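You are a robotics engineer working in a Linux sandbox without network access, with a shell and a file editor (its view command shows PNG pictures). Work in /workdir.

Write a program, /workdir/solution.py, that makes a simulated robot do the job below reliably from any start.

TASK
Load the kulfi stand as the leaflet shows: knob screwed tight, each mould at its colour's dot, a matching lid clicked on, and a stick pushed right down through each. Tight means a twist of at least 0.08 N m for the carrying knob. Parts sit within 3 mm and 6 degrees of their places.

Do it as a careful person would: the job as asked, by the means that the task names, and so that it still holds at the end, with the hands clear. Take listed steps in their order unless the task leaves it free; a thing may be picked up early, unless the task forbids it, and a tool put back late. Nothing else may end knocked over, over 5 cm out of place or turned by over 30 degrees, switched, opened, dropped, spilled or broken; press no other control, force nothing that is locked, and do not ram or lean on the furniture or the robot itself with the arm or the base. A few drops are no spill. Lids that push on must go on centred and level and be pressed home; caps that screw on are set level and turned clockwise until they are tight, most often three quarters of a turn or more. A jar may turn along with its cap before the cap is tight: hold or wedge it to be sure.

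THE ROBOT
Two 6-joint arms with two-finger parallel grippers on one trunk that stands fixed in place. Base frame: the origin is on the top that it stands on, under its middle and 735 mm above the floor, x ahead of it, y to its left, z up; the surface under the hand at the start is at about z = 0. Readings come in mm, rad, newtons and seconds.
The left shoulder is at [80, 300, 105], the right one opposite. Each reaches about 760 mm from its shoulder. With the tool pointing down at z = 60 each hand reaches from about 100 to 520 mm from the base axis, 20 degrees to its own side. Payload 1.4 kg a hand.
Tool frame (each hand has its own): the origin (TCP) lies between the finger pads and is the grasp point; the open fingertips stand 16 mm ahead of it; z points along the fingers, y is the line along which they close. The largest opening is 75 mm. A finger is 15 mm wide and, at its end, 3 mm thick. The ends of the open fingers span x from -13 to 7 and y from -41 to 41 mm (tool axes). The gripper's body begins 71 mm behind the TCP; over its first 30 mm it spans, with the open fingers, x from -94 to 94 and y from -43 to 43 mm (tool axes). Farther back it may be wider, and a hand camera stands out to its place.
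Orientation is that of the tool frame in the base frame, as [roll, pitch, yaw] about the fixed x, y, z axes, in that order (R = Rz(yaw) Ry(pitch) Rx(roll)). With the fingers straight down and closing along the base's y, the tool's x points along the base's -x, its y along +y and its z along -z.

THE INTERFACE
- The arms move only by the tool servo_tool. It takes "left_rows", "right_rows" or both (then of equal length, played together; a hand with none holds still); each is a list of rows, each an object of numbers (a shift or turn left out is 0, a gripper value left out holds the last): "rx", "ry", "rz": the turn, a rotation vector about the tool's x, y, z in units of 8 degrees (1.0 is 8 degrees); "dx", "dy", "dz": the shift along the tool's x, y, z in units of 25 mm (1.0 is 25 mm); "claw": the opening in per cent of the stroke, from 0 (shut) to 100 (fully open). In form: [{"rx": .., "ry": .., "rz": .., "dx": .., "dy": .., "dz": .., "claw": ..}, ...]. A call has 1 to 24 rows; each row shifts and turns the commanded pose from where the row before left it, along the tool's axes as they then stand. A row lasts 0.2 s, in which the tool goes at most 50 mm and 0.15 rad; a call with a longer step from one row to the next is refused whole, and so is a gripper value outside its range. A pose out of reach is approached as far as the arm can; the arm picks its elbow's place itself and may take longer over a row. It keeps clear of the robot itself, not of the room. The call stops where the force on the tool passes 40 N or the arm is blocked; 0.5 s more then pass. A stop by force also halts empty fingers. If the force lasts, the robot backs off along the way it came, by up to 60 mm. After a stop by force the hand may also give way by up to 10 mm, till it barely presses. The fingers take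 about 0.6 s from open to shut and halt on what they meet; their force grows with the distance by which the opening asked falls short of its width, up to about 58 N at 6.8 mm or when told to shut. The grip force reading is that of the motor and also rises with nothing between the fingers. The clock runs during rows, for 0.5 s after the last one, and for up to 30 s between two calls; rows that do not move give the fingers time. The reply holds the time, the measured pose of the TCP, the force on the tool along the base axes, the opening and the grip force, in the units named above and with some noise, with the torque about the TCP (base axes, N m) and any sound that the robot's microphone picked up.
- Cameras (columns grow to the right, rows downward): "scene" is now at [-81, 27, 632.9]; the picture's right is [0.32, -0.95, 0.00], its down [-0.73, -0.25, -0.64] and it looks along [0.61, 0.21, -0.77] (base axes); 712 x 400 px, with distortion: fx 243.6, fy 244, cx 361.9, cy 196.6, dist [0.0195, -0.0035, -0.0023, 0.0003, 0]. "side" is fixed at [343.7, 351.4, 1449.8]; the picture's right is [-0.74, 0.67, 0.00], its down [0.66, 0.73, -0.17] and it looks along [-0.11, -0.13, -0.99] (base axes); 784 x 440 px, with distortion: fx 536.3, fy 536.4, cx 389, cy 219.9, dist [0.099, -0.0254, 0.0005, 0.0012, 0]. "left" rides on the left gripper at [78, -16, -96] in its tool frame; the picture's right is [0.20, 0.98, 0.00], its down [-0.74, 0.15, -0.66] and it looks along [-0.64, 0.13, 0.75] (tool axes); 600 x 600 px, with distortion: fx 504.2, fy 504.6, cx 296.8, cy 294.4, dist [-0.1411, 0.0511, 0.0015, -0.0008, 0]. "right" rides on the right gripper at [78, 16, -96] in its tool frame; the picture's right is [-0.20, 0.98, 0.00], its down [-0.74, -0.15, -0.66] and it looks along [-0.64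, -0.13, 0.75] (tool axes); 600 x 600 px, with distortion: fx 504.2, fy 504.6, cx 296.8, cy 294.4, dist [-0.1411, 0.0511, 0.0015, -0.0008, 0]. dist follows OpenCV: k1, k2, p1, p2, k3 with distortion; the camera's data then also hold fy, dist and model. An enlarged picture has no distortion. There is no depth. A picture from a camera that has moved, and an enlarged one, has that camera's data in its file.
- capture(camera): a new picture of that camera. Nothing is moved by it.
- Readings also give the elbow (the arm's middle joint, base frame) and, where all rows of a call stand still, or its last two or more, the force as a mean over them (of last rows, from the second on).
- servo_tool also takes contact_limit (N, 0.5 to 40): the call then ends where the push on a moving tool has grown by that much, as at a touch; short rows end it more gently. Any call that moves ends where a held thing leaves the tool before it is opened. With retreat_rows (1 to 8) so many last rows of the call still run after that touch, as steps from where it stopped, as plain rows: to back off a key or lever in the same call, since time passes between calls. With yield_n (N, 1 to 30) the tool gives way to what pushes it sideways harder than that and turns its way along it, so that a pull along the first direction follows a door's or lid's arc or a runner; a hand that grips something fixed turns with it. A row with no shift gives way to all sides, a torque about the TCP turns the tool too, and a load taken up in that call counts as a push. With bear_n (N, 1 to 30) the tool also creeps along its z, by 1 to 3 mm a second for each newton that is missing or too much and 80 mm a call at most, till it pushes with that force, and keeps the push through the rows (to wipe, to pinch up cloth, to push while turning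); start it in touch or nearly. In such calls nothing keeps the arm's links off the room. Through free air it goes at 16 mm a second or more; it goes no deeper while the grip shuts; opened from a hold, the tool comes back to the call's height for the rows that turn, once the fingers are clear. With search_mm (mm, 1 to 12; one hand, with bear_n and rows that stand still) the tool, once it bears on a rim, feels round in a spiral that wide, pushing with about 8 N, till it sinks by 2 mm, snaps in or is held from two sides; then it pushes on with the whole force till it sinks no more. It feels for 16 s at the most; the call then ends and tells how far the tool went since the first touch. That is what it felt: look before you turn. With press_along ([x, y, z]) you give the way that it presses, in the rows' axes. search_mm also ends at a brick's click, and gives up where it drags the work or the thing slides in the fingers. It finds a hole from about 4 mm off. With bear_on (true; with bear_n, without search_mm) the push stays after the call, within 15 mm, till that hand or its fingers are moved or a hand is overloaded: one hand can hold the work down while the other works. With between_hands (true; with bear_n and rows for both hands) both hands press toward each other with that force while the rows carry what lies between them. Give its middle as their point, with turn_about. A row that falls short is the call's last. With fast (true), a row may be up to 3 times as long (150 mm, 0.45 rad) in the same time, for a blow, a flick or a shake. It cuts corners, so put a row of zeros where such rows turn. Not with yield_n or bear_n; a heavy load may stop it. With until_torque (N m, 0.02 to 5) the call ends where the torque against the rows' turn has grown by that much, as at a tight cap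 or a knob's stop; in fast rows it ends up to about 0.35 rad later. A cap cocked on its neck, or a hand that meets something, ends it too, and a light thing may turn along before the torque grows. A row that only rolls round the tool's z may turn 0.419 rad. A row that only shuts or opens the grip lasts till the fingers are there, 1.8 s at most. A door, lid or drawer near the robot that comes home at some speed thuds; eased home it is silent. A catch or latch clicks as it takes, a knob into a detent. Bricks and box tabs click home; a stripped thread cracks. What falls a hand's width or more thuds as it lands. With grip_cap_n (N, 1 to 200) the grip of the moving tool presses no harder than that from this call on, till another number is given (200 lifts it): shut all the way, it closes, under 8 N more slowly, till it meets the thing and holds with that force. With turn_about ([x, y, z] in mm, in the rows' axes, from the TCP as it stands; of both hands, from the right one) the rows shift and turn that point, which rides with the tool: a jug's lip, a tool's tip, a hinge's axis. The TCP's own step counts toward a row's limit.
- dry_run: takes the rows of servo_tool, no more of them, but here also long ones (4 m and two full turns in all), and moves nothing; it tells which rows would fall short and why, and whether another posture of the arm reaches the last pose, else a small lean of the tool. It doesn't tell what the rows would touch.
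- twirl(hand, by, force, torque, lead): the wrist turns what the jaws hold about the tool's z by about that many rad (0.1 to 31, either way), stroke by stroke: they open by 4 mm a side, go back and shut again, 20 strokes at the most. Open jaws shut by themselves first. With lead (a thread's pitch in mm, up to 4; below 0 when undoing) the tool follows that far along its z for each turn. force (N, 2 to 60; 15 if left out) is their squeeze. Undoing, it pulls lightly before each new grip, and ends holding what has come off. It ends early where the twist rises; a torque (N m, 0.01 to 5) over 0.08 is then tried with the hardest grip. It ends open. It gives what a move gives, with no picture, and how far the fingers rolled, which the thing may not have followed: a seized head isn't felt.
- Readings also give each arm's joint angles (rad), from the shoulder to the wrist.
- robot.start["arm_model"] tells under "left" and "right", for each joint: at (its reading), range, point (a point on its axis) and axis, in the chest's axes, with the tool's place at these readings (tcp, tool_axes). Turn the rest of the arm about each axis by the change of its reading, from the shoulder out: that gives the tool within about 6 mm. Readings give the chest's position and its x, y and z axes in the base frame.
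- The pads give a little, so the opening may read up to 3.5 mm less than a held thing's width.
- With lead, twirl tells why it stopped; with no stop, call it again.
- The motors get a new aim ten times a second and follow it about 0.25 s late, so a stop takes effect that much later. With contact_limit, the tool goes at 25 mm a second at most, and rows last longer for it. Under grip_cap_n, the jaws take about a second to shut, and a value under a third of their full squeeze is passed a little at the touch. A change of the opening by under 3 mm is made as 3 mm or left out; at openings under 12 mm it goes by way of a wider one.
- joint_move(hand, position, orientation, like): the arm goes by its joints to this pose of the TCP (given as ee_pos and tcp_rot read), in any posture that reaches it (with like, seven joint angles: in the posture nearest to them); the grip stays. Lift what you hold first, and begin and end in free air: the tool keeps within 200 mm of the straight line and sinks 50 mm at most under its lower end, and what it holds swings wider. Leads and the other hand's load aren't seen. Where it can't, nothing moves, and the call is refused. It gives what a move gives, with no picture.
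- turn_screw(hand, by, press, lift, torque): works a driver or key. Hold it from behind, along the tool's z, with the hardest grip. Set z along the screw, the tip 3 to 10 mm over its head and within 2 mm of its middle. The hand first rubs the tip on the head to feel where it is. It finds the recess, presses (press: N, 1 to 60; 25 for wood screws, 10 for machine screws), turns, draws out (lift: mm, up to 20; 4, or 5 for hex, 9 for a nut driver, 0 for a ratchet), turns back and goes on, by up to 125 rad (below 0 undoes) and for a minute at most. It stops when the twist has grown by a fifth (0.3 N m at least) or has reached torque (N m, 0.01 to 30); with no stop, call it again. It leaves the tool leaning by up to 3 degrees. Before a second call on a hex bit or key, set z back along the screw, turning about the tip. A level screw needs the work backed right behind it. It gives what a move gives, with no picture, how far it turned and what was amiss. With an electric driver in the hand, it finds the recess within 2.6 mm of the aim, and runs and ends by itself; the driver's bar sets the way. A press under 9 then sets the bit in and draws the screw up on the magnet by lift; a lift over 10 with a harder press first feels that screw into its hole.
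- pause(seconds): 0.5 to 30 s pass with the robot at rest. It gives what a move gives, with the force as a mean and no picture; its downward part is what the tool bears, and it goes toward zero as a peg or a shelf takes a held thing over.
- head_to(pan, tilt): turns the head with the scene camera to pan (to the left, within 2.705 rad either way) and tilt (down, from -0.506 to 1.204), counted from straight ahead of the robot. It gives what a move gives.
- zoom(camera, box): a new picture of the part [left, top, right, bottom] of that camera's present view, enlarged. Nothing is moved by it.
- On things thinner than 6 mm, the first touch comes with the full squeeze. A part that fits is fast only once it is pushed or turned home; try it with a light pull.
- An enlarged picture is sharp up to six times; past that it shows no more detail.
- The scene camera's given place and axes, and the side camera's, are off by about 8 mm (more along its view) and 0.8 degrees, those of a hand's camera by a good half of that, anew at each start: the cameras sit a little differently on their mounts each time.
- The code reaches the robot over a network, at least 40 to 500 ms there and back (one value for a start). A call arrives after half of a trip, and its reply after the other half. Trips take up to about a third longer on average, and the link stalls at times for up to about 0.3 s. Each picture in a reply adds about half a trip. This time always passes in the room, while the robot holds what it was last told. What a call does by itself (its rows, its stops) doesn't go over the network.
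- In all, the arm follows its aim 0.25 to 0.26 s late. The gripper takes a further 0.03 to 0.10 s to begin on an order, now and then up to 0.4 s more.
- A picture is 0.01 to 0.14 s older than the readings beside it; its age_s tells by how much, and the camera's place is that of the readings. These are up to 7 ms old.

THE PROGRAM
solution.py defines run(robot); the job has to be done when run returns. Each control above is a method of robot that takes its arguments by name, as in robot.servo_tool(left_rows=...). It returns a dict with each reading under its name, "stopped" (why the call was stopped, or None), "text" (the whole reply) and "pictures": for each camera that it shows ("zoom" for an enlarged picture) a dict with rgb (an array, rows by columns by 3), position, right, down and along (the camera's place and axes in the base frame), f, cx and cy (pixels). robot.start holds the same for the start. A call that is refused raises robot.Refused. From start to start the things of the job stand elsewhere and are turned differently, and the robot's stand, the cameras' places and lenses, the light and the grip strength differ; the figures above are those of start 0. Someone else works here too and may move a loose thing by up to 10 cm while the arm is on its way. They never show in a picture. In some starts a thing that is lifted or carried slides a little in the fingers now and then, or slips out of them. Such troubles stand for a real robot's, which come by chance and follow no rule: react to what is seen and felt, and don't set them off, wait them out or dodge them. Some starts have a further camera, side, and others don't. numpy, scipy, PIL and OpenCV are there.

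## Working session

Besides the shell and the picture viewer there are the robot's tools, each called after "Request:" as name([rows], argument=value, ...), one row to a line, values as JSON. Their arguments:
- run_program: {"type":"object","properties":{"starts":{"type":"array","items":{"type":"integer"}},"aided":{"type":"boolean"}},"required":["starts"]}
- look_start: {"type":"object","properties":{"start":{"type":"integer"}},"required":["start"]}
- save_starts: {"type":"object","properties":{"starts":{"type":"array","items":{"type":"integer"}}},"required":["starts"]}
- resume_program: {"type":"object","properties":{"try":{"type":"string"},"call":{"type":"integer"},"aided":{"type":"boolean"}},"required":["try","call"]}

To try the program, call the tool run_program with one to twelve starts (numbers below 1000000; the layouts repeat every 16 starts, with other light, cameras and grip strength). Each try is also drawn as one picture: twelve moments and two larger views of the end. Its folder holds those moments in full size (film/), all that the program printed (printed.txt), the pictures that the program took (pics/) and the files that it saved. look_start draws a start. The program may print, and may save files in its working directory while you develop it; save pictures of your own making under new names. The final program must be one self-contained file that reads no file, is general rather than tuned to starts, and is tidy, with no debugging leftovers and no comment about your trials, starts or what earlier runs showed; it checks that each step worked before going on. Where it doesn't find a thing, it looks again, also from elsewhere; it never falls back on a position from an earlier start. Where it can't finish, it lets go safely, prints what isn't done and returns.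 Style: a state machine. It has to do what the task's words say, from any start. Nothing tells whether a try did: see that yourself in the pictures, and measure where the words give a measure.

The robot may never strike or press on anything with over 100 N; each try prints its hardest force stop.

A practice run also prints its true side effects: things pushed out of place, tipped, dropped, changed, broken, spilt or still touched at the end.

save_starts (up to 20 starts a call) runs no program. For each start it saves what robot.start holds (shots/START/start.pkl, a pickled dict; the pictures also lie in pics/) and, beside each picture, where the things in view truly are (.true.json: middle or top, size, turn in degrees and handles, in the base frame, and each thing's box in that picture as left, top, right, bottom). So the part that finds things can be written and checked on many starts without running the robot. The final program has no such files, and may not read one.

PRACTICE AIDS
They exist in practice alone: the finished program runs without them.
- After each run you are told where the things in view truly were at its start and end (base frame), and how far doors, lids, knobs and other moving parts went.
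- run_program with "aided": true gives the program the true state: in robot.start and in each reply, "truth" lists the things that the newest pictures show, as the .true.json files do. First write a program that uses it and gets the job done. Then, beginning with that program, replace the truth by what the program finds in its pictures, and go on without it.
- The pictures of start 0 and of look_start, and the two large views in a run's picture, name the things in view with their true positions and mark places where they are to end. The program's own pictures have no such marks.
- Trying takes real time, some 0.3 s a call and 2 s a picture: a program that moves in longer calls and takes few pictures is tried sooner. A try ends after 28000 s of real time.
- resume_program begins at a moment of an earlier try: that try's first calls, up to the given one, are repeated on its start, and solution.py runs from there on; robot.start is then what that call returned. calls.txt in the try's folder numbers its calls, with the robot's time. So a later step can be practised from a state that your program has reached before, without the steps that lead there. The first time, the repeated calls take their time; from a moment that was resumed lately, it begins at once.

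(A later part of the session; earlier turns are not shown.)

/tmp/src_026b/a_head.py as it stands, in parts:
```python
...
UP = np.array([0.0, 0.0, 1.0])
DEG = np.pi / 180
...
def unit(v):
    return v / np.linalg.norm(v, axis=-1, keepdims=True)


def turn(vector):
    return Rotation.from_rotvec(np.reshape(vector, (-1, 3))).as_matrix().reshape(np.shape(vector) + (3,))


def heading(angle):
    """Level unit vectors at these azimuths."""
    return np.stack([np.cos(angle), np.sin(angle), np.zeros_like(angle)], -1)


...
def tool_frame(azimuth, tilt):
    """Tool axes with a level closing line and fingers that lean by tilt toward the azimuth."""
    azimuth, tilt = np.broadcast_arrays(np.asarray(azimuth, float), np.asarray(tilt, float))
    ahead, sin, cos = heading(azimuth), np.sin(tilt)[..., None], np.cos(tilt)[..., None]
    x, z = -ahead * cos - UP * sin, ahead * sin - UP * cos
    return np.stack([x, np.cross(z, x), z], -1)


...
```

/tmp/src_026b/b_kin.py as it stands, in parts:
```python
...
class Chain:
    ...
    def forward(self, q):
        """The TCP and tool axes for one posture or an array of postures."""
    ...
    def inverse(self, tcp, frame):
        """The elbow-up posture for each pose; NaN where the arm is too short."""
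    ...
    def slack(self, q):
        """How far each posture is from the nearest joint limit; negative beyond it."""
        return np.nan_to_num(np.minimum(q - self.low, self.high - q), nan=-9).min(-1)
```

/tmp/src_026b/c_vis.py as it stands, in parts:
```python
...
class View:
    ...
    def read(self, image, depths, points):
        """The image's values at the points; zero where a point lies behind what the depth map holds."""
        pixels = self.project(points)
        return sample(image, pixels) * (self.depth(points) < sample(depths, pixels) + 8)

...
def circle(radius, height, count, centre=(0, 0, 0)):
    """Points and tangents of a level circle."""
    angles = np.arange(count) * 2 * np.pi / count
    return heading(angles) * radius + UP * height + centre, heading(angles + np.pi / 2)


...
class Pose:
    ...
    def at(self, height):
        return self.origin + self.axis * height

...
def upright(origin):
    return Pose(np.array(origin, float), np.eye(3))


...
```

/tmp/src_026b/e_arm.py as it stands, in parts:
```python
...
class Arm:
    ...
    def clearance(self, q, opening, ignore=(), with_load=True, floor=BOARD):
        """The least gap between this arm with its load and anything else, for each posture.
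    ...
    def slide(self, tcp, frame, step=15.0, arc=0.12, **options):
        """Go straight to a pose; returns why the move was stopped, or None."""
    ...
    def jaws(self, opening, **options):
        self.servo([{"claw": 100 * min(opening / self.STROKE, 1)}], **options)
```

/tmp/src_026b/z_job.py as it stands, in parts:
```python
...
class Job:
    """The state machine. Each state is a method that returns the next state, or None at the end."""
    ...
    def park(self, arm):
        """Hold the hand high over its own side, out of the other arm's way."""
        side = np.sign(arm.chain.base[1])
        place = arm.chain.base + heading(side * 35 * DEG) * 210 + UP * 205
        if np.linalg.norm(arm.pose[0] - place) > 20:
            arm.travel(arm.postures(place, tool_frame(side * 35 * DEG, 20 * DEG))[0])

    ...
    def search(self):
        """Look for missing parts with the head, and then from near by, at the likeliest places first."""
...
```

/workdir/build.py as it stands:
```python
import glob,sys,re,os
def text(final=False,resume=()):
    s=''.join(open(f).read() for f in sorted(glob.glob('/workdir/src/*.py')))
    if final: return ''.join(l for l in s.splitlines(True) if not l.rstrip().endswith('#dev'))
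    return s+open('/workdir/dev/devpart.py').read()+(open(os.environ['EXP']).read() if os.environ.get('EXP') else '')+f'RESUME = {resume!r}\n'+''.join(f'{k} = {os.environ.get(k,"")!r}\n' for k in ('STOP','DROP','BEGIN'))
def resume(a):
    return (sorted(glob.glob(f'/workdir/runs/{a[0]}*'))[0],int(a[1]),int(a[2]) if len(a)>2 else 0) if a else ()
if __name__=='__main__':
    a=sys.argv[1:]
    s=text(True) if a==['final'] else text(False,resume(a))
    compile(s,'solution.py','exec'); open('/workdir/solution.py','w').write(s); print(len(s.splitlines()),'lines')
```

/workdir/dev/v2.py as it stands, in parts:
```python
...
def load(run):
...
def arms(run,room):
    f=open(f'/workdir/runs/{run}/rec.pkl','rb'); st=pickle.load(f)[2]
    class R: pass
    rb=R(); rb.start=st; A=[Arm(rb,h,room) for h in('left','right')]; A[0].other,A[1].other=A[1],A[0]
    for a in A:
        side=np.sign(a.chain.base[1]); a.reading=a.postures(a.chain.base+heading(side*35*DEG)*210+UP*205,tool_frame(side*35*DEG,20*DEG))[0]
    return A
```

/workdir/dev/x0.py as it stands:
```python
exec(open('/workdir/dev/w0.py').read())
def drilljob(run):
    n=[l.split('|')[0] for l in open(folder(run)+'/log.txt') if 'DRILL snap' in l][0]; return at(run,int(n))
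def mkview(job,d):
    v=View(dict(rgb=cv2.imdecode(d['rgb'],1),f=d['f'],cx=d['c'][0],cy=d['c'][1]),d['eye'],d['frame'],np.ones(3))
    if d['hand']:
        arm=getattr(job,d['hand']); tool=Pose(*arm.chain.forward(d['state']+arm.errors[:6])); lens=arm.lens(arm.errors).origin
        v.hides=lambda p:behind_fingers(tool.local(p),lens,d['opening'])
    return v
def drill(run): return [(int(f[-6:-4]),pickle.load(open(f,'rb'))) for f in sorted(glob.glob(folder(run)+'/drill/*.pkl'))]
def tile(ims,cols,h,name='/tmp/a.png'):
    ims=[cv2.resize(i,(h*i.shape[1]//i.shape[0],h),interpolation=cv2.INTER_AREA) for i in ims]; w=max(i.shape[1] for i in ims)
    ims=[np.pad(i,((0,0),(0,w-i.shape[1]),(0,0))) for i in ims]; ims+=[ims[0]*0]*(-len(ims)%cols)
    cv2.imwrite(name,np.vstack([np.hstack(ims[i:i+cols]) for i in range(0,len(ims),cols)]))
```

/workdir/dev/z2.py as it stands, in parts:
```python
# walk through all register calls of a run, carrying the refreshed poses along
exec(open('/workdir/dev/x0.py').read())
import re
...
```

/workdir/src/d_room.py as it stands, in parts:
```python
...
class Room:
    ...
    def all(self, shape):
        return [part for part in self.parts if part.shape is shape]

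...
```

```bash
cd /workdir && grep -hE "would meet" runs/026_*/log.txt runs/025_*/log.txt | cut -c1-420 | head -30; grep -E "^(2[1-9][0-9])\|" runs/026_start32/log.txt | grep -vE "truth|see (register|.* mould (True|False))|audit|settle" | cut -c1-170 | head -120
```

```text
216|490    dry_r l 3  None F None T None o None None  left hand would fall short: row 3 (row 3: the arm would meet the robot's body; short by 10.0 mm and 0.017 rad; no clear posture reaches the last pose from here; it does with the tool turned by [-0.227, -0.105, -0.07] rad about the base axes)
220|500    dry_r l 3  None F None T None o None None  left hand would fall short: row 2, 3 (row 2: the arm would meet the robot's body; short by 5.0 mm and 0.0 rad; no clear posture reaches the last pose from here; it does with the tool turned by [-0.227, 0.087, -0.105] rad about the base axes)
223|504    dry_r l 1  None F None T None o None None  left hand would fall short: row 1 (row 1: the arm would meet the robot's body; short by 22.0 mm and 0.0 rad; no clear posture reaches the last pose from here; it does with the tool turned by [-0.209, 0.087, -0.14] rad about the base axes)
228|515    dry_r l 1  None F None T None o None None  left hand would fall short: row 1 (row 1: the arm would meet the robot's body; short by 36.0 mm and 0.017 rad; no clear posture reaches the last pose from here; it does with the tool turned by [-0.209, -0.087, -0.122] rad about the base axes)
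232|519    dry_r l 3  None F None T None o None None  left hand would fall short: row 2, 3 (row 2: the arm would meet the robot's body; short by 16.0 mm and 0.017 rad; no clear posture reaches the last pose from here; it does with the tool turned by [-0.192, -0.105, -0.14] rad about the base axes)
236|529    dry_r l 3  None F None T None o None None  left hand would fall short: row 3 (row 3: the arm would meet the robot's body; short by 9.0 mm and 0.0 rad; no clear posture reaches the last pose from here; it does with the tool turned by [-0.227, 0.07, -0.105] rad about the base axes)
240|534    dry_r l 3  None F None T None o None None  left hand would fall short: row 2, 3 (row 2: the arm would meet the robot's body; short by 4.0 mm and 0.0 rad; no clear posture reaches the last pose from here; it does with the tool turned by [-0.227, 0.087, -0.105] rad about the base axes)
244|545    dry_r l 3  None F None T None o None None  left hand would fall short: row 2, 3 (row 2: the arm would meet the robot's body; short by 21.0 mm and 0.017 rad; no clear posture reaches the last pose from here; it does with the tool turned by [-0.209, -0.122, -0.105] rad about the base axes)
247|549    servo l 7 {'contact_limit': 22} [114.7, 438.5, 46.6] F [-1.1, 0.0, 0.3] T [0.0, -0.06, 0.01] o 55.1 0.2  left hand out of reach, approached as far as the arm can: row 2 (row 2: the arm would meet the robot's body; short by 4.0 mm and 0.0 rad)
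260|582    dry_r l 3  None F None T None o None None  left hand would fall short: row 2, 3 (row 2: the arm would meet the robot's body; short by 13.0 mm and 0.0 rad; no clear posture reaches the last pose from here; it does with the tool turned by [-0.209, 0.105, -0.105] rad about the base axes)
265|592    dry_r l 3  None F None T None o None None  left hand would fall short: row 3 (row 3: the arm would meet the robot's body; short by 5.0 mm and 0.0 rad; no clear posture reaches the last pose from here; it does with the tool turned by [-0.209, 0.07, -0.14] rad about the base axes)
270|604    dry_r l 3  None F None T None o None None  left hand would fall short: row 2, 3 (row 2: the arm would meet the robot's body; short by 19.0 mm and 0.0 rad; no clear posture reaches the last pose from here; it does with the tool turned by [-0.227, -0.105, -0.07] rad about the base axes)
274|614    dry_r l 3  None F None T None o None None  left hand would fall short: row 2, 3 (row 2: the arm would meet the robot's body; short by 17.0 mm and 0.0 rad; no clear posture reaches the last pose from here; it does with the tool turned by [-0.436, 0.209, -0.209] rad about the base axes)
278|619    dry_r l 3  None F None T None o None None  left hand would fall short: row 2, 3 (row 2: the arm would meet the robot's body; short by 4.0 mm and 0.0 rad; no clear posture reaches the last pose from here; it does with the tool turned by [-0.192, 0.07, -0.157] rad about the base axes)
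234|523    dry_r l 1  None F None T None o None None  left hand would fall short: row 1 (row 1: the arm would meet the robot's body; short by 12.0 mm and 0.017 rad; no clear posture reaches the last pose from here; it does with the tool turned by [-0.192, 0.0, -0.175] rad about the base axes)
248|560    dry_r l 1  None F None T None o None None  left hand would fall short: row 1 (row 1: the arm would meet the robot's body; short by 5.0 mm and 0.0 rad; no clear posture reaches the last pose from here; it does with the tool turned by [-0.14, -0.192, -0.122] rad about the base axes)
256|571    servo l 3  [88.7, 478.0, 31.4] F [-2.6, 0.8, 2.0] T [-0.16, 0.03, -0.08] o 57.9 0.0  left hand out of reach, approached as far as the arm can: row 2 (row 2: the arm would meet the robot's body; short by 4.0 mm and 0.017 rad)
539|1060    dry_r l 1  None F None T None o None None  left hand would fall short: row 1 (row 1: the arm would meet the robot's body; short by 7.0 mm and 0.0 rad; no clear posture reaches the last pose from here; it does with the tool turned by [-0.209, 0.0, -0.157] rad about the base axes)
616|1455    servo l 2  [178.4, -8.8, 128.1] F [-0.7, 4.6, 4.1] T [0.21, -0.09, -0.01] o 41.0 26.5  left hand out of reach, approached as far as the arm can: row 2 (row 2: the arm would meet the other arm; short by 4.0 mm and 0.017 rad)
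261|511    servo l 1  [111.1, 434.5, 24.1] F [-4.1, -0.2, 12.3] T [0.19, 0.12, 0.12] o 55.7 0.0  left hand out of reach, approached as far as the arm can: row 1 (row 1: the arm would meet the robot's body; short by 3.0 mm and 0.017 rad)
539|898    dry_r l 3  None F None T None o None None  left hand would fall short: row 3 (row 3: the arm would meet the robot's body; short by 7.0 mm and 0.0 rad; no clear posture reaches the last pose from here; it does with the tool turned by [-0.209, 0.087, -0.14] rad about the base axes)
542|900    dry_r l 1  None F None T None o None None  left hand would fall short: row 1 (row 1: the arm would meet the robot's body; short by 20.0 mm and 0.017 rad; no clear posture reaches the last pose from here; it does with the tool turned by [-0.436, 0.14, -0.227] rad about the base axes)
546|904    dry_r l 1  None F None T None o None None  left hand would fall short: row 1 (row 1: the arm would meet the robot's body; short by 9.0 mm and 0.0 rad; no clear posture reaches the last pose from here; it does with the tool turned by [-0.192, 0.105, -0.14] rad about the base axes)
549|907    dry_r l 1  None F None T None o None None  left hand would fall short: row 1 (row 1: the arm would meet the robot's body; short by 23.0 mm and 0.0 rad; no clear posture reaches the last pose from here)
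552|909    dry_r l 3  None F None T None o None None  left hand would fall short: row 2, 3 (row 2: the arm would meet the robot's body; short by 10.0 mm and 0.0 rad; no clear posture reaches the last pose from here; it does with the tool turned by [-0.227, 0.454, -0.122] rad about the base axes)
210|479    servo r 5 {'contact_limit': 22} [284.7, -140.0, 169.7] F [-2.9, -1.6, -2.9] T [0.06, 0.0, 0.05] o 41.0 0.1  
210|479 STATE verify rss 304 peak 340 cpu 47
211|479 see knob True sup 0.8 [ 280.87 -139.51  129.65] lean 0.58 d [-0.77 -1.58 -0.3 ]
211|479 seated knob True (1.3983827050198998, -0.7539394044329697, 0.011704193264290235)
211|479 STATE choose rss 304 peak 340 cpu 47
211|479 STATE fetch rss 304 peak 340 cpu 47
212|481    servo r 1  [283.7, -141.1, 182.6] F [0.8, 0.6, -1.3] T [-0.01, 0.02, -0.02] o 41.0 0.1  
213|484    servo r 12  [229.1, -420.9, 204.4] F [3.1, 0.2, 2.8] T [0.01, 0.07, -0.12] o 41.0 0.0  
213|484 plan_grip orange mould cost 326.91 (81, 0, 60, 16)
214|490    servo l 20  [94.8, 446.6, 64.5] F [-0.8, 0.2, 0.4] T [-0.07, 0.03, -0.1] o 58.1 0.1  
216|490    dry_r l 3  None F None T None o None None  left hand would fall short: row 3 (row 3: the arm would meet the robot's body; short by 10.0 mm and 0.017 rad; no cl
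216|490 plan_grip orange mould cost 321.35 (81, 0, -60, 16)
217|496    servo l 10  [38.8, 504.5, 119.1] F [-0.8, 3.1, -2.1] T [0.05, -0.08, 0.05] o 58.1 0.0  
218|500    servo l 20  [93.7, 449.9, 64.5] F [1.1, 1.5, 0.7] T [0.09, 0.0, 0.0] o 58.1 0.2  
220|500    dry_r l 3  None F None T None o None None  left hand would fall short: row 2, 3 (row 2: the arm would meet the robot's body; short by 5.0 mm and 0.0 rad; no cl
220|500 plan_grip orange mould cost 348.07 (81, 0, -52, 16)
221|504    servo l 3  [97.2, 441.8, 61.6] F [-0.7, 0.5, -1.4] T [0.09, 0.09, -0.04] o 58.1 0.0  
223|504    dry_r l 1  None F None T None o None None  left hand would fall short: row 1 (row 1: the arm would meet the robot's body; short by 22.0 mm and 0.0 rad; no clea
223|504 plan_grip orange mould cost 347.31 (81, 0, 52, 16)
224|508    servo l 7  [56.7, 509.9, 133.6] F [2.8, -2.9, -2.7] T [0.02, 0.02, 0.02] o 58.1 0.0  
225|513    servo l 21  [65.3, 509.2, 127.8] F [2.0, -2.7, 0.2] T [0.0, 0.0, -0.09] o 58.1 0.0  
226|515    servo l 5  [96.6, 438.9, 63.2] F [-1.0, 3.8, 2.3] T [-0.06, -0.12, 0.08] o 58.1 0.1  
228|515    dry_r l 1  None F None T None o None None  left hand would fall short: row 1 (row 1: the arm would meet the robot's body; short by 36.0 mm and 0.017 rad; no cl
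228|515 plan_grip orange mould cost 354.29 (81, 0, 45, 16)
229|518    servo l 1  [94.2, 439.1, 74.8] F [3.4, -2.3, -2.1] T [0.15, 0.03, 0.07] o 58.1 0.1  
230|519    servo l 1  [94.3, 441.9, 66.2] F [1.1, -6.1, -0.3] T [0.21, -0.08, -0.03] o 58.1 0.0  
232|519    dry_r l 3  None F None T None o None None  left hand would fall short: row 2, 3 (row 2: the arm would meet the robot's body; short by 16.0 mm and 0.017 rad; no
232|519 plan_grip orange mould cost 366.1 (81, 0, -60, 16)
233|524    servo l 9  [26.9, 476.0, 97.1] F [-0.5, 1.6, -1.3] T [0.0, -0.05, 0.05] o 58.1 0.1  
234|529    servo l 19  [95.4, 452.8, 61.8] F [-3.1, 6.2, -0.5] T [0.13, -0.12, -0.01] o 58.1 0.1  
236|529    dry_r l 3  None F None T None o None None  left hand would fall short: row 3 (row 3: the arm would meet the robot's body; short by 9.0 mm and 0.0 rad; no clear
236|529 plan_grip orange mould cost 364.45 (60, 0, -60, 16)
237|533    servo l 1  [100.8, 448.9, 79.9] F [-0.7, 1.2, -0.1] T [0.05, 0.04, 0.0] o 55.1 0.1  
238|534    servo l 1  [115.4, 434.4, 61.8] F [-2.0, 2.7, 2.1] T [-0.08, 0.04, -0.07] o 55.1 0.0  
240|534    dry_r l 3  None F None T None o None None  left hand would fall short: row 2, 3 (row 2: the arm would meet the robot's body; short by 4.0 mm and 0.0 rad; no cl
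240|534 plan_grip orange mould cost 365.7 (60, 0, 45, 16)
241|541    servo l 14  [104.9, 470.4, 150.0] F [1.9, -5.5, -3.9] T [0.08, -0.04, -0.03] o 55.1 0.1  
242|545    servo l 16  [117.7, 436.2, 63.1] F [1.3, -0.1, 0.5] T [0.02, -0.04, -0.03] o 55.1 0.1  
244|545    dry_r l 3  None F None T None o None None  left hand would fall short: row 2, 3 (row 2: the arm would meet the robot's body; short by 21.0 mm and 0.017 rad; no
245|547    servo l 3  [116.0, 436.1, 54.4] F [-1.4, 0.4, 1.3] T [0.01, -0.04, -0.01] o 55.1 0.0  
246|548    servo l 1  [115.1, 438.5, 49.3] F [0.6, 0.1, 1.6] T [-0.04, -0.07, 0.04] o 55.1 0.1  
247|549    servo l 7 {'contact_limit': 22} [114.7, 438.5, 46.6] F [-1.1, 0.0, 0.3] T [0.0, -0.06, 0.01] o 55.1 0.2  left hand out of reach, approached as far as the arm c
247|549 TROUBLE the left arm comes too near the robot itself
247|549 STATE recover rss 305 peak 340 cpu 60
248|554    servo l 19 {'contact_limit': 22} [115.2, 438.6, 133.1] F [-0.7, -0.5, -0.7] T [0.05, 0.02, 0.02] o 55.1 0.0  
249|559    servo l 20  [232.3, 417.4, 202.6] F [2.4, 4.6, 4.2] T [-0.19, 0.02, 0.05] o 55.1 0.2  
250|559 see stand sup 0.64 [ 280.54 -137.04   62.55] lean 0.56
250|559 STATE check rss 305 peak 340 cpu 61
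251|563    servo r 11  [262.7, -136.3, 215.1] F [0.5, -1.1, 0.2] T [0.05, 0.05, 0.06] o 74.9 0.2  
253|566    servo r 9  [240.9, -168.6, 214.1] F [1.3, 2.6, 0.8] T [-0.01, -0.04, -0.13] o 74.9 0.1  
255|569    servo r 9  [280.4, -165.2, 214.0] F [-2.4, 1.0, -2.4] T [-0.02, -0.06, -0.05] o 74.9 0.1  
256|569 see knob True sup 0.86 [ 281.46 -139.78  129.67] lean 0.23 d [ 0.05 -1.99  0.58]
256|569 see knob True sup 0.86 [ 282.58 -138.72  129.19] lean 0.48 d [ 1.24 -0.9   0.09]
256|569 see knob True sup 0.83 [ 280.66 -137.29  129.16] lean 0.3 d [-0.76  0.58  0.06]
256|569 STATE choose rss 305 peak 340 cpu 61
256|569 STATE fetch rss 305 peak 340 cpu 61
257|574    servo r 19  [230.5, -422.5, 203.7] F [0.5, 0.8, -0.4] T [0.03, -0.03, -0.04] o 74.9 0.2  
257|574 plan_grip orange mould cost 396.34 (81, 0, 60, 16)
258|582    servo l 19  [93.5, 445.3, 65.2] F [-1.3, 1.6, 2.2] T [-0.04, -0.03, -0.09] o 58.1 0.2  
260|582    dry_r l 3  None F None T None o None None  left hand would fall short: row 2, 3 (row 2: the arm would meet the robot's body; short by 13.0 mm and 0.0 rad; no c
260|582 plan_grip orange mould cost 373.0 (81, 0, -52, 16)
261|587    servo l 9  [92.8, 471.4, 133.5] F [-0.5, 0.3, -1.2] T [0.0, 0.07, 0.03] o 58.1 0.0  
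262|589    servo l 8  [85.2, 479.9, 154.2] F [-0.3, -0.4, -1.3] T [-0.02, 0.07, 0.04] o 58.1 0.0  
263|592    servo l 13  [98.7, 451.7, 65.2] F [-0.3, -2.3, -0.4] T [0.0, -0.01, 0.1] o 58.1 0.1  
265|592    dry_r l 3  None F None T None o None None  left hand would fall short: row 3 (row 3: the arm would meet the robot's body; short by 5.0 mm and 0.0 rad; no clear
265|592 plan_grip orange mould cost 380.38 (60, 0, 60, 16)
266|597    servo l 7  [120.6, 514.0, 129.2] F [-2.6, 0.4, -3.2] T [-0.03, 0.1, -0.06] o 55.1 0.2  
267|601    servo l 15  [144.4, 468.2, 135.3] F [-1.0, 1.8, -1.2] T [0.0, -0.11, -0.12] o 55.1 0.0  
268|604    servo l 10  [116.6, 434.2, 61.4] F [-1.1, 0.6, 1.8] T [0.04, -0.08, -0.1] o 55.1 0.0  
270|604    dry_r l 3  None F None T None o None None  left hand would fall short: row 2, 3 (row 2: the arm would meet the robot's body; short by 19.0 mm and 0.0 rad; no c
270|604 plan_grip orange mould cost 397.34 (81, 0, -60, 16)
271|610    servo l 16  [111.5, 492.2, 122.2] F [-0.7, -2.1, -1.5] T [-0.1, -0.07, 0.06] o 58.1 0.0  
272|614    servo l 14  [94.7, 445.5, 64.8] F [-1.7, 2.2, -0.3] T [0.02, -0.05, -0.01] o 58.1 0.1  
274|614    dry_r l 3  None F None T None o None None  left hand would fall short: row 2, 3 (row 2: the arm would meet the robot's body; short by 17.0 mm and 0.0 rad; no c
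274|614 plan_grip orange mould cost 394.17 (40, 0, -45, 16)
275|618    servo l 3  [113.7, 435.2, 69.1] F [-1.5, -1.2, -1.3] T [0.05, 0.08, -0.02] o 52.1 0.0  
276|619    servo l 3  [134.2, 428.8, 58.4] F [0.2, -2.8, -0.5] T [-0.01, 0.1, 0.05] o 52.1 0.0  
278|619    dry_r l 3  None F None T None o None None  left hand would fall short: row 2, 3 (row 2: the arm would meet the robot's body; short by 4.0 mm and 0.0 rad; no cl
278|619 plan_grip orange mould cost 390.27 (81, 0, -52, 16)
279|622    servo l 3  [118.8, 438.6, 72.8] F [2.3, -6.5, -3.5] T [0.13, -0.07, 0.09] o 58.1 0.0  
280|624    servo l 3  [100.4, 450.9, 62.5] F [-0.1, -3.4, -0.6] T [0.02, -0.14, -0.01] o 58.1 0.1  
282|624    dry_r l 3  None F None T None o None None  every row is in reach
283|626    servo l 3  [98.9, 449.7, 52.9] F [1.2, 1.2, 0.9] T [0.0, -0.03, 0.01] o 58.1 0.1  
284|629    servo l 8 {'contact_limit': 22} [95.7, 442.9, 26.8] F [-0.2, 1.7, 4.7] T [0.1, 0.03, -0.01] o 57.8 0.1  
285|629 take off [1.13 0.86 3.2 ]
286|630    servo l 1  [96.0, 442.9, 26.5] F [-1.0, 1.8, 8.0] T [0.29, -0.06, 0.08] o 57.8 0.1  
287|631    servo l 1  [95.7, 442.9, 26.4] F [-0.4, -0.3, 10.1] T [0.31, 0.0, 0.01] o 57.8 0.1  
288|632    servo l 1  [95.7, 442.9, 26.3] F [-1.5, 1.0, 12.2] T [0.43, -0.04, 0.08] o 57.8 0.0  
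289|633    servo l 1  [95.7, 442.8, 26.3] F [-0.6, 0.0, 12.6] T [0.42, 0.02, 0.02] o 57.8 0.0  
290|634    servo l 1  [95.7, 442.8, 26.3] F [-0.8, 0.6, 12.2] T [0.37, -0.05, 0.04] o 57.8 0.0  
291|635    servo l 1  [96.0, 443.2, 26.1] F [-2.5, 1.5, 15.0] T [0.5, -0.09, 0.04] o 57.8 0.1  
292|636    servo l 1  [95.9, 443.2, 26.1] F [-1.3, 0.6, 15.6] T [0.44, -0.03, 0.06] o 57.8 0.1  
293|638    servo l 1 {'grip_cap_n': 30} [97.0, 446.5, 23.9] F [-2.7, 4.1, 12.1] T [0.07, -0.15, 0.0] o 40.7 28.5  
294|641    servo l 11 {'contact_limit': 22} [95.6, 437.3, 59.3] F [0.6, -0.1, -3.0] T [0.06, -0.06, 0.02] o 39.5 27.0  
295|641 hold [ 0.37 -0.47  2.28] [ 44.69  -0.69 -35.85]
295|641 plan_rest 0 31.24
296|645    servo l 3  [89.3, 451.2, 89.3] F [1.6, -4.2, -4.9] T [0.01, 0.06, 0.04] o 39.5 26.2  
297|650    servo l 24  [217.6, 56.1, 177.8] F [-4.3, 3.3, -2.0] T [0.11, 0.03, -0.08] o 39.5 26.3  
298|651    servo l 1  [210.9, 47.3, 179.0] F [-1.1, 0.2, -0.8] T [0.04, -0.04, -0.05] o 39.5 27.1  
299|653    servo l 6  [162.1, 67.7, 106.4] F [2.4, 0.0, 0.2] T [-0.03, 0.03, 0.0] o 39.5 26.5  
```

```bash
cd /workdir && python3 - <<'EOF'
import cv2,numpy as np
a=cv2.imread('start0/pics/000_side.png'); print(a.shape)
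b=cv2.imread('runs/026_start32/film/03_%s'%[f for f in __import__('os').listdir('runs/026_start32/film') if f.startswith('03_')][0][3:])
a=cv2.resize(a[60:440,230:720],None,fx=2,fy=2,interpolation=cv2.INTER_CUBIC)
b=cv2.resize(b,(980,612))
cv2.imwrite('/tmp/a.png',np.vstack([a,b]))
EOF
```

```text
(440, 784, 3)
```

View /tmp/a.png

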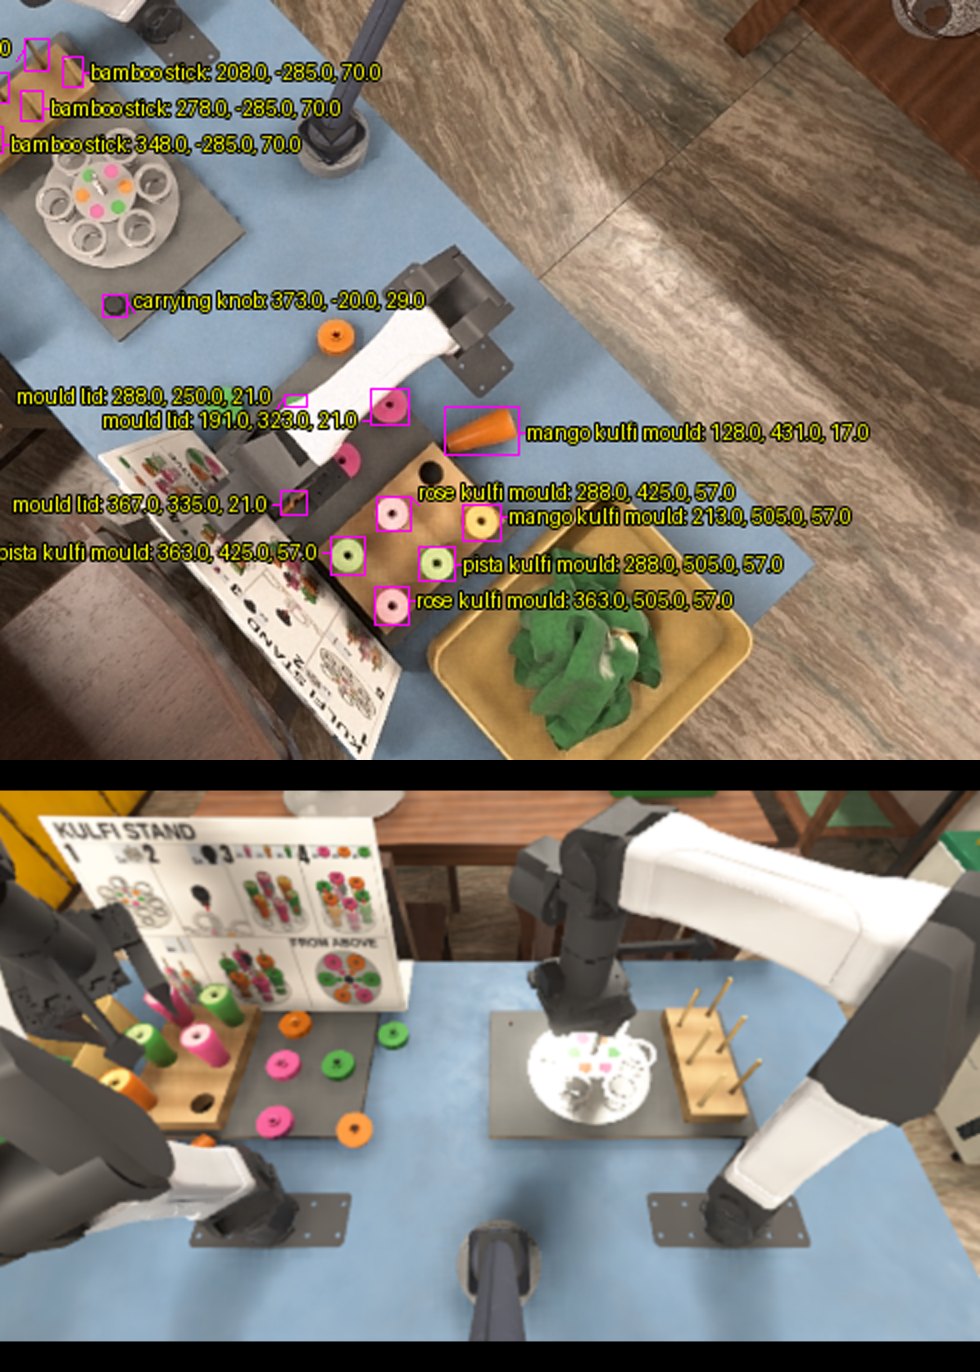

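```bash
cd /workdir && cat dev/exp1.py | head -20; cat > dev/exp2.py <<'EOF'
def experiment(self):
    import re
    rng = np.random.default_rng(int(time.time() * 1000) % 100000 + os.getpid()); out = []
    self.room.stand = upright((280, -140, 63))
    for arm in self.arms:
        tcp, frame = arm.pose; outward = unit((tcp - arm.chain.base) * [1, 1, 0])
        arm.slide(tcp + UP * 25, frame); arm.slide(tcp * [1, 1, 0] + UP * 185, turn(np.cross(outward, UP) * 14 * DEG) @ frame)
    for arm in self.arms: self.park(arm)
    for n in range(700):
        arm = self.arms[n % 5 == 4]
        if n % 100 == 0:
            for a in self.arms: a.jaws((63, 50, 75, 40)[n // 100 % 4])
        while True:
            tcp = arm.chain.base + heading(rng.uniform(-110, 110) * DEG) * rng.uniform(60, 170) + UP * rng.uniform(3, 50)
            frame = turn(heading(rng.uniform(0, 6.3)) * rng.uniform(0, 60) * DEG) @ tool_frame(rng.uniform(0, 6.3), 0.0)
            way = unit(UP * rng.uniform(0.2, 1) + unit((tcp - arm.chain.base) * [1, 1, 0]) * rng.uniform(0, 1))
            line = tcp + way * np.linspace(112, 0, 15)[:, None]
            q = arm.stated.inverse(line, np.tile(frame, (15, 1, 1)))
            if not (arm.stated.slack(q) > 0.02).all(): continue
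            q = np.vstack([np.linspace(arm.reading, q[0], 10)[:-1], q])
            t, f = arm.stated.forward(q)
            if arm.clearance(q[:10], 63, floor=0.0).min() > 5: break
        shifts = np.einsum("ni,nij->nj", np.diff(t, axis=0), f[:-1]) / 25
        turns = Rotation.from_matrix(f[:-1].transpose(0, 2, 1) @ f[1:]).as_rotvec() / (8 * DEG)
        rows = [dict(zip(("dx", "dy", "dz", "rx", "ry", "rz"), map(float, row))) for row in np.hstack([shifts, turns])]
        try: text = self.robot.robot.dry_run(**{arm.hand + '_rows': rows})['text']
        except Exception as e: text = 'ERR ' + str(e)
        out.append((arm.hand, arm.opening, q, text))
        if n % 20 == 19: pickle.dump(out, open('dry.pkl', 'wb'))
Job.experiment = experiment
Job.survey = experiment
EOF
EXP=dev/exp2.py python3 build.py
```

```text
def run(robot):
    robot=Recorder(robot); a=Arm(robot,'right',None); c=a.stated; qc=[a.reading.copy()]; out=[]
    def go(qs,tag):
        line=np.vstack([qc[0],qs]); tcp,frame=c.forward(line)
        sh=np.einsum("ni,nij->nj",np.diff(tcp,axis=0),frame[:-1])/25; tu=Rotation.from_matrix(frame[:-1].transpose(0,2,1)@frame[1:]).as_rotvec()/(8*DEG)
        a.servo([dict(zip(("dx","dy","dz","rx","ry","rz"),map(float,r))) for r in np.hstack([sh,tu])]); qc[0]=line[-1]
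        out.append((tag,qc[0].copy(),a.reading.copy(),a.reply['right_ft_force']))
    tcp,fr=a.pose
    q1=c.inverse(tcp+UP*35,fr); go(np.linspace(qc[0],q1,4)[1:],'up')
    q0=c.inverse(np.array([260,-200,200.]),tool_frame(0.4,20*DEG)); go(np.linspace(qc[0],q0,12)[1:],'go')
    for k in [1]*8+[-1]*16+[1]*8: go([qc[0]+k*0.15*DEG],'ramp')
    a.read(robot.pause(seconds=3)); out.append(('pause',qc[0].copy(),a.reading.copy(),a.reply['right_ft_force']))
    rng=np.random.default_rng(1)
    for i in range(4):
        go([q0+rng.normal(0,1.5*DEG,6)],'kick'); go([q0],'back')
        amp=np.linspace(1,0,12,endpoint=False)*DEG*(0.8 if i<2 else 1.3); s=np.repeat(amp*(-1)**np.arange(12),2); s[-1]=0
        go(q0+s[:,None]*[1,1,-1,1,1,1],'dither')
    for i in range(4):
        go([q0+rng.normal(0,1.5*DEG,6)],'kick'); t,f=c.forward(q0)
        go(c.inverse(t+UP*np.array([8,15,15,12,9,6,4,2,1,0])[:,None],np.tile(f,(10,1,1))),'descend')
2451 lines
```

Request:
run_program(starts=[32,33])

```text
start 32: the program ran to its end; ended at 256 s after 720 calls; force stops 0; side effects: none; picture: runs/027_start32/film.png
truly, at the start (base frame, mm): pista kulfi mould middle [288.0, 505.0, 57.0], turned -90.0 degrees; bamboo stick middle [208.0, -285.0, 70.0], turned -90.0 degrees; mango kulfi mould middle [128.0, 431.0, 17.0], turned -101.0 degrees; bamboo stick middle [278.0, -285.0, 70.0], turned -90.0 degrees; rose kulfi mould middle [363.0, 505.0, 57.0], turned -90.0 degrees; bamboo stick middle [348.0, -285.0, 70.0], turned -90.0 degrees; pista kulfi mould middle [363.0, 425.0, 57.0], turned -90.0 degrees; bamboo stick middle [228.0, -335.0, 70.0], turned -90.0 degrees; mango kulfi mould middle [213.0, 505.0, 57.0], turned -90.0 degrees; bamboo stick middle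 [298.0, -335.0, 70.0], turned -90.0 degrees; rose kulfi mould middle [288.0, 425.0, 57.0], turned -90.0 degrees; bamboo stick middle [368.0, -335.0, 70.0], turned -90.0 degrees; carrying knob middle [373.0, -20.0, 29.0], turned -90.0 degrees; mould lid middle [288.0, 250.0, 21.0], turned -90.0 degrees; mould lid middle [367.0, 335.0, 21.0], turned -90.0 degrees; mould lid middle [191.0, 323.0, 21.0], turned 2.0 degrees
truly, at the end (base frame, mm): pista kulfi mould middle [288.0, 505.0, 57.0], turned -90.0 degrees; bamboo stick middle [208.0, -285.0, 70.0], turned -90.0 degrees; mango kulfi mould middle [128.0, 431.0, 17.0], turned -101.0 degrees; bamboo stick middle [278.0, -285.0, 70.0], turned -90.0 degrees; rose kulfi mould middle [363.0, 505.0, 57.0], turned -90.0 degrees; bamboo stick middle [348.0, -285.0, 70.0], turned -90.0 degrees; pista kulfi mould middle [363.0, 425.0, 57.0], turned -90.0 degrees; bamboo stick middle [228.0, -335.0, 70.0], turned -90.0 degrees; mango kulfi mould middle [213.0, 505.0, 57.0], turned -90.0 degrees; bamboo stick middle [298.0, -335.0, 70.0], turned -90.0 degrees; rose kulfi mould middle [288.0, 425.0, 57.0], turned -90.0 degrees; bamboo stick middle [368.0, -335.0, 70.0], turned -90.0 degrees; carrying knob middle [373.0, -20.0, 29.0], turned -90.0 degrees; mould lid middle [288.0, 250.0, 21.0], turned -90.0 degrees; mould lid middle [367.0, 335.0, 21.0], turned -90.0 degrees; mould lid middle [191.0, 323.0, 21.0], turned 2.0 degrees

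start 33: the program ran to its end; ended at 152 s after 720 calls; force stops 0; side effects: none; picture: runs/027_start33/film.png
truly, at the start (base frame, mm): pista kulfi mould middle [288.0, 505.0, 57.0], turned -90.0 degrees; bamboo stick middle [208.0, -285.0, 70.0], turned -90.0 degrees; mango kulfi mould middle [213.0, 425.0, 57.0], turned -90.0 degrees; bamboo stick middle [278.0, -285.0, 70.0], turned -90.0 degrees; rose kulfi mould middle [363.0, 505.0, 57.0], turned -90.0 degrees; bamboo stick middle [348.0, -285.0, 70.0], turned -90.0 degrees; pista kulfi mould middle [363.0, 425.0, 57.0], turned -90.0 degrees; bamboo stick middle [228.0, -335.0, 70.0], turned -90.0 degrees; mango kulfi mould middle [123.0, 486.0, 16.0], turned -80.0 degrees; bamboo stick middle [298.0, -335.0, 70.0], turned -90.0 degrees; rose kulfi mould middle [288.0, 425.0, 57.0], turned -90.0 degrees; bamboo stick middle [368.0, -335.0, 70.0], turned -90.0 degrees; carrying knob middle [373.0, -20.0, 29.0], turned -90.0 degrees; mould lid middle [296.0, 200.0, 20.0], turned 51.0 degrees; mould lid middle [367.0, 335.0, 21.0], turned -90.0 degrees; mould lid middle [194.0, 335.0, 21.0], turned 22.0 degrees
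truly, at the end (base frame, mm): pista kulfi mould middle [288.0, 505.0, 57.0], turned -90.0 degrees; bamboo stick middle [208.0, -285.0, 70.0], turned -90.0 degrees; mango kulfi mould middle [213.0, 425.0, 57.0], turned -90.0 degrees; bamboo stick middle [278.0, -285.0, 70.0], turned -90.0 degrees; rose kulfi mould middle [363.0, 505.0, 57.0], turned -90.0 degrees; bamboo stick middle [348.0, -285.0, 70.0], turned -90.0 degrees; pista kulfi mould middle [363.0, 425.0, 57.0], turned -90.0 degrees; bamboo stick middle [228.0, -335.0, 70.0], turned -90.0 degrees; mango kulfi mould middle [123.0, 486.0, 16.0], turned -80.0 degrees; bamboo stick middle [298.0, -335.0, 70.0], turned -90.0 degrees; rose kulfi mould middle [288.0, 425.0, 57.0], turned -90.0 degrees; bamboo stick middle [368.0, -335.0, 70.0], turned -90.0 degrees; carrying knob middle [373.0, -20.0, 29.0], turned -90.0 degrees; mould lid middle [296.0, 200.0, 20.0], turned 51.0 degrees; mould lid middle [367.0, 335.0, 21.0], turned -90.0 degrees; mould lid middle [194.0, 335.0, 21.0], turned 22.0 degrees
```

```bash
cd /workdir && cat > dev/z3.py <<'EOF'
exec(open('/workdir/dev/x0.py').read())
import re,collections
job=at('026_start32',211)
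D=[d for s in (32,33) for d in pickle.load(open(f'/workdir/runs/027_start{s}/dry.pkl','rb'))]
print(len(D),collections.Counter(re.sub(r'[-\d.]+','#',(re.search(r'\(row \d+: ([^;)]*)',d[3]) or re.search('(.{0,40})',d[3]))[1]) for d in D))
B=[];F=[]
for hand,op,q,text in D:
    c=getattr(job,hand).stated; m=re.search(r"\(row (\d+): ([^;]*); short by ([\d.]+)",text)
    t,f=c.forward(q); t=t-c.base
    if not m:
        if 'every row' in text: F.append((op,t[-1],f[-1],q[-1]))
        continue
    r=int(m[1])
    if r<=10: continue
    F.append((op,t[r-1],f[r-1],q[r-1]))
    if "robot's body" in m[2] or 'itself' in m[2]:
        s=min(float(m[3]),8); B.append((op,t[r]+unit(t[r-1]-t[r])*s,f[r],q[r],m[2],float(m[3])))
print(len(B),len(F),np.percentile([b[5] for b in B],[0,10,50,90,100]))
pickle.dump((B,F),open('/tmp/bf.pkl','wb'))
# picture: the lowest part of the fingers at the boundary, and free places
im=np.full((1000,1500,3),255,np.uint8)
for L,col in ((F,(0,170,0)),(B,(0,0,255))):
    for b in L:
        for s in (-1,1):
            p=b[1]+b[2]@[0,s*(b[0]/2+1.5),14]
            if L is F:
                if p[2]<25: cv2.circle(im,(int(500-p[1]*2.5),int(600-p[0]*2.5)),2,col,-1)
                if abs(p[0])<35: cv2.circle(im,(int(1250-abs(p[1])*2.5+200),int(500-p[2]*2.5)),2,col,-1)
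                if abs(p[1])<35: cv2.circle(im,(int(1050+abs(p[0])*2.5),int(950-p[2]*2.5)),2,col,-1)
        if L is B:
            ps=[b[1]+b[2]@[0,s*(b[0]/2+1.5),14] for s in (-1,1)]; p=min(ps,key=lambda p:np.linalg.norm(np.maximum(np.abs(p)-[36,100,10],0)))
            if p[2]<25: cv2.circle(im,(int(500-p[1]*2.5),int(600-p[0]*2.5)),3,col,-1)
            if abs(p[0])<35: cv2.circle(im,(int(1250-abs(p[1])*2.5+200),int(500-p[2]*2.5)),3,col,-1)
            if abs(p[1])<35: cv2.circle(im,(int(1050+abs(p[0])*2.5),int(950-p[2]*2.5)),3,col,-1)
cv2.rectangle(im,(250,510),(750,690),(0,0,0),1); cv2.line(im,(1000,500),(1450,500),(0,0,0)); cv2.line(im,(1450,500),(1450,200),(0,0,0)); cv2.line(im,(1050,950),(1500,950),(0,0,0)); cv2.line(im,(1050,950),(1050,650),(0,0,0))
cv2.imwrite('/tmp/a.png',im)
EOF
python3 dev/z3.py
```

```text
1400 Counter({"the arm would meet the robot's body": 966, 'every row is in reach': 434})
943 1377 [ 3.  4.  7.  9. 11.]
```

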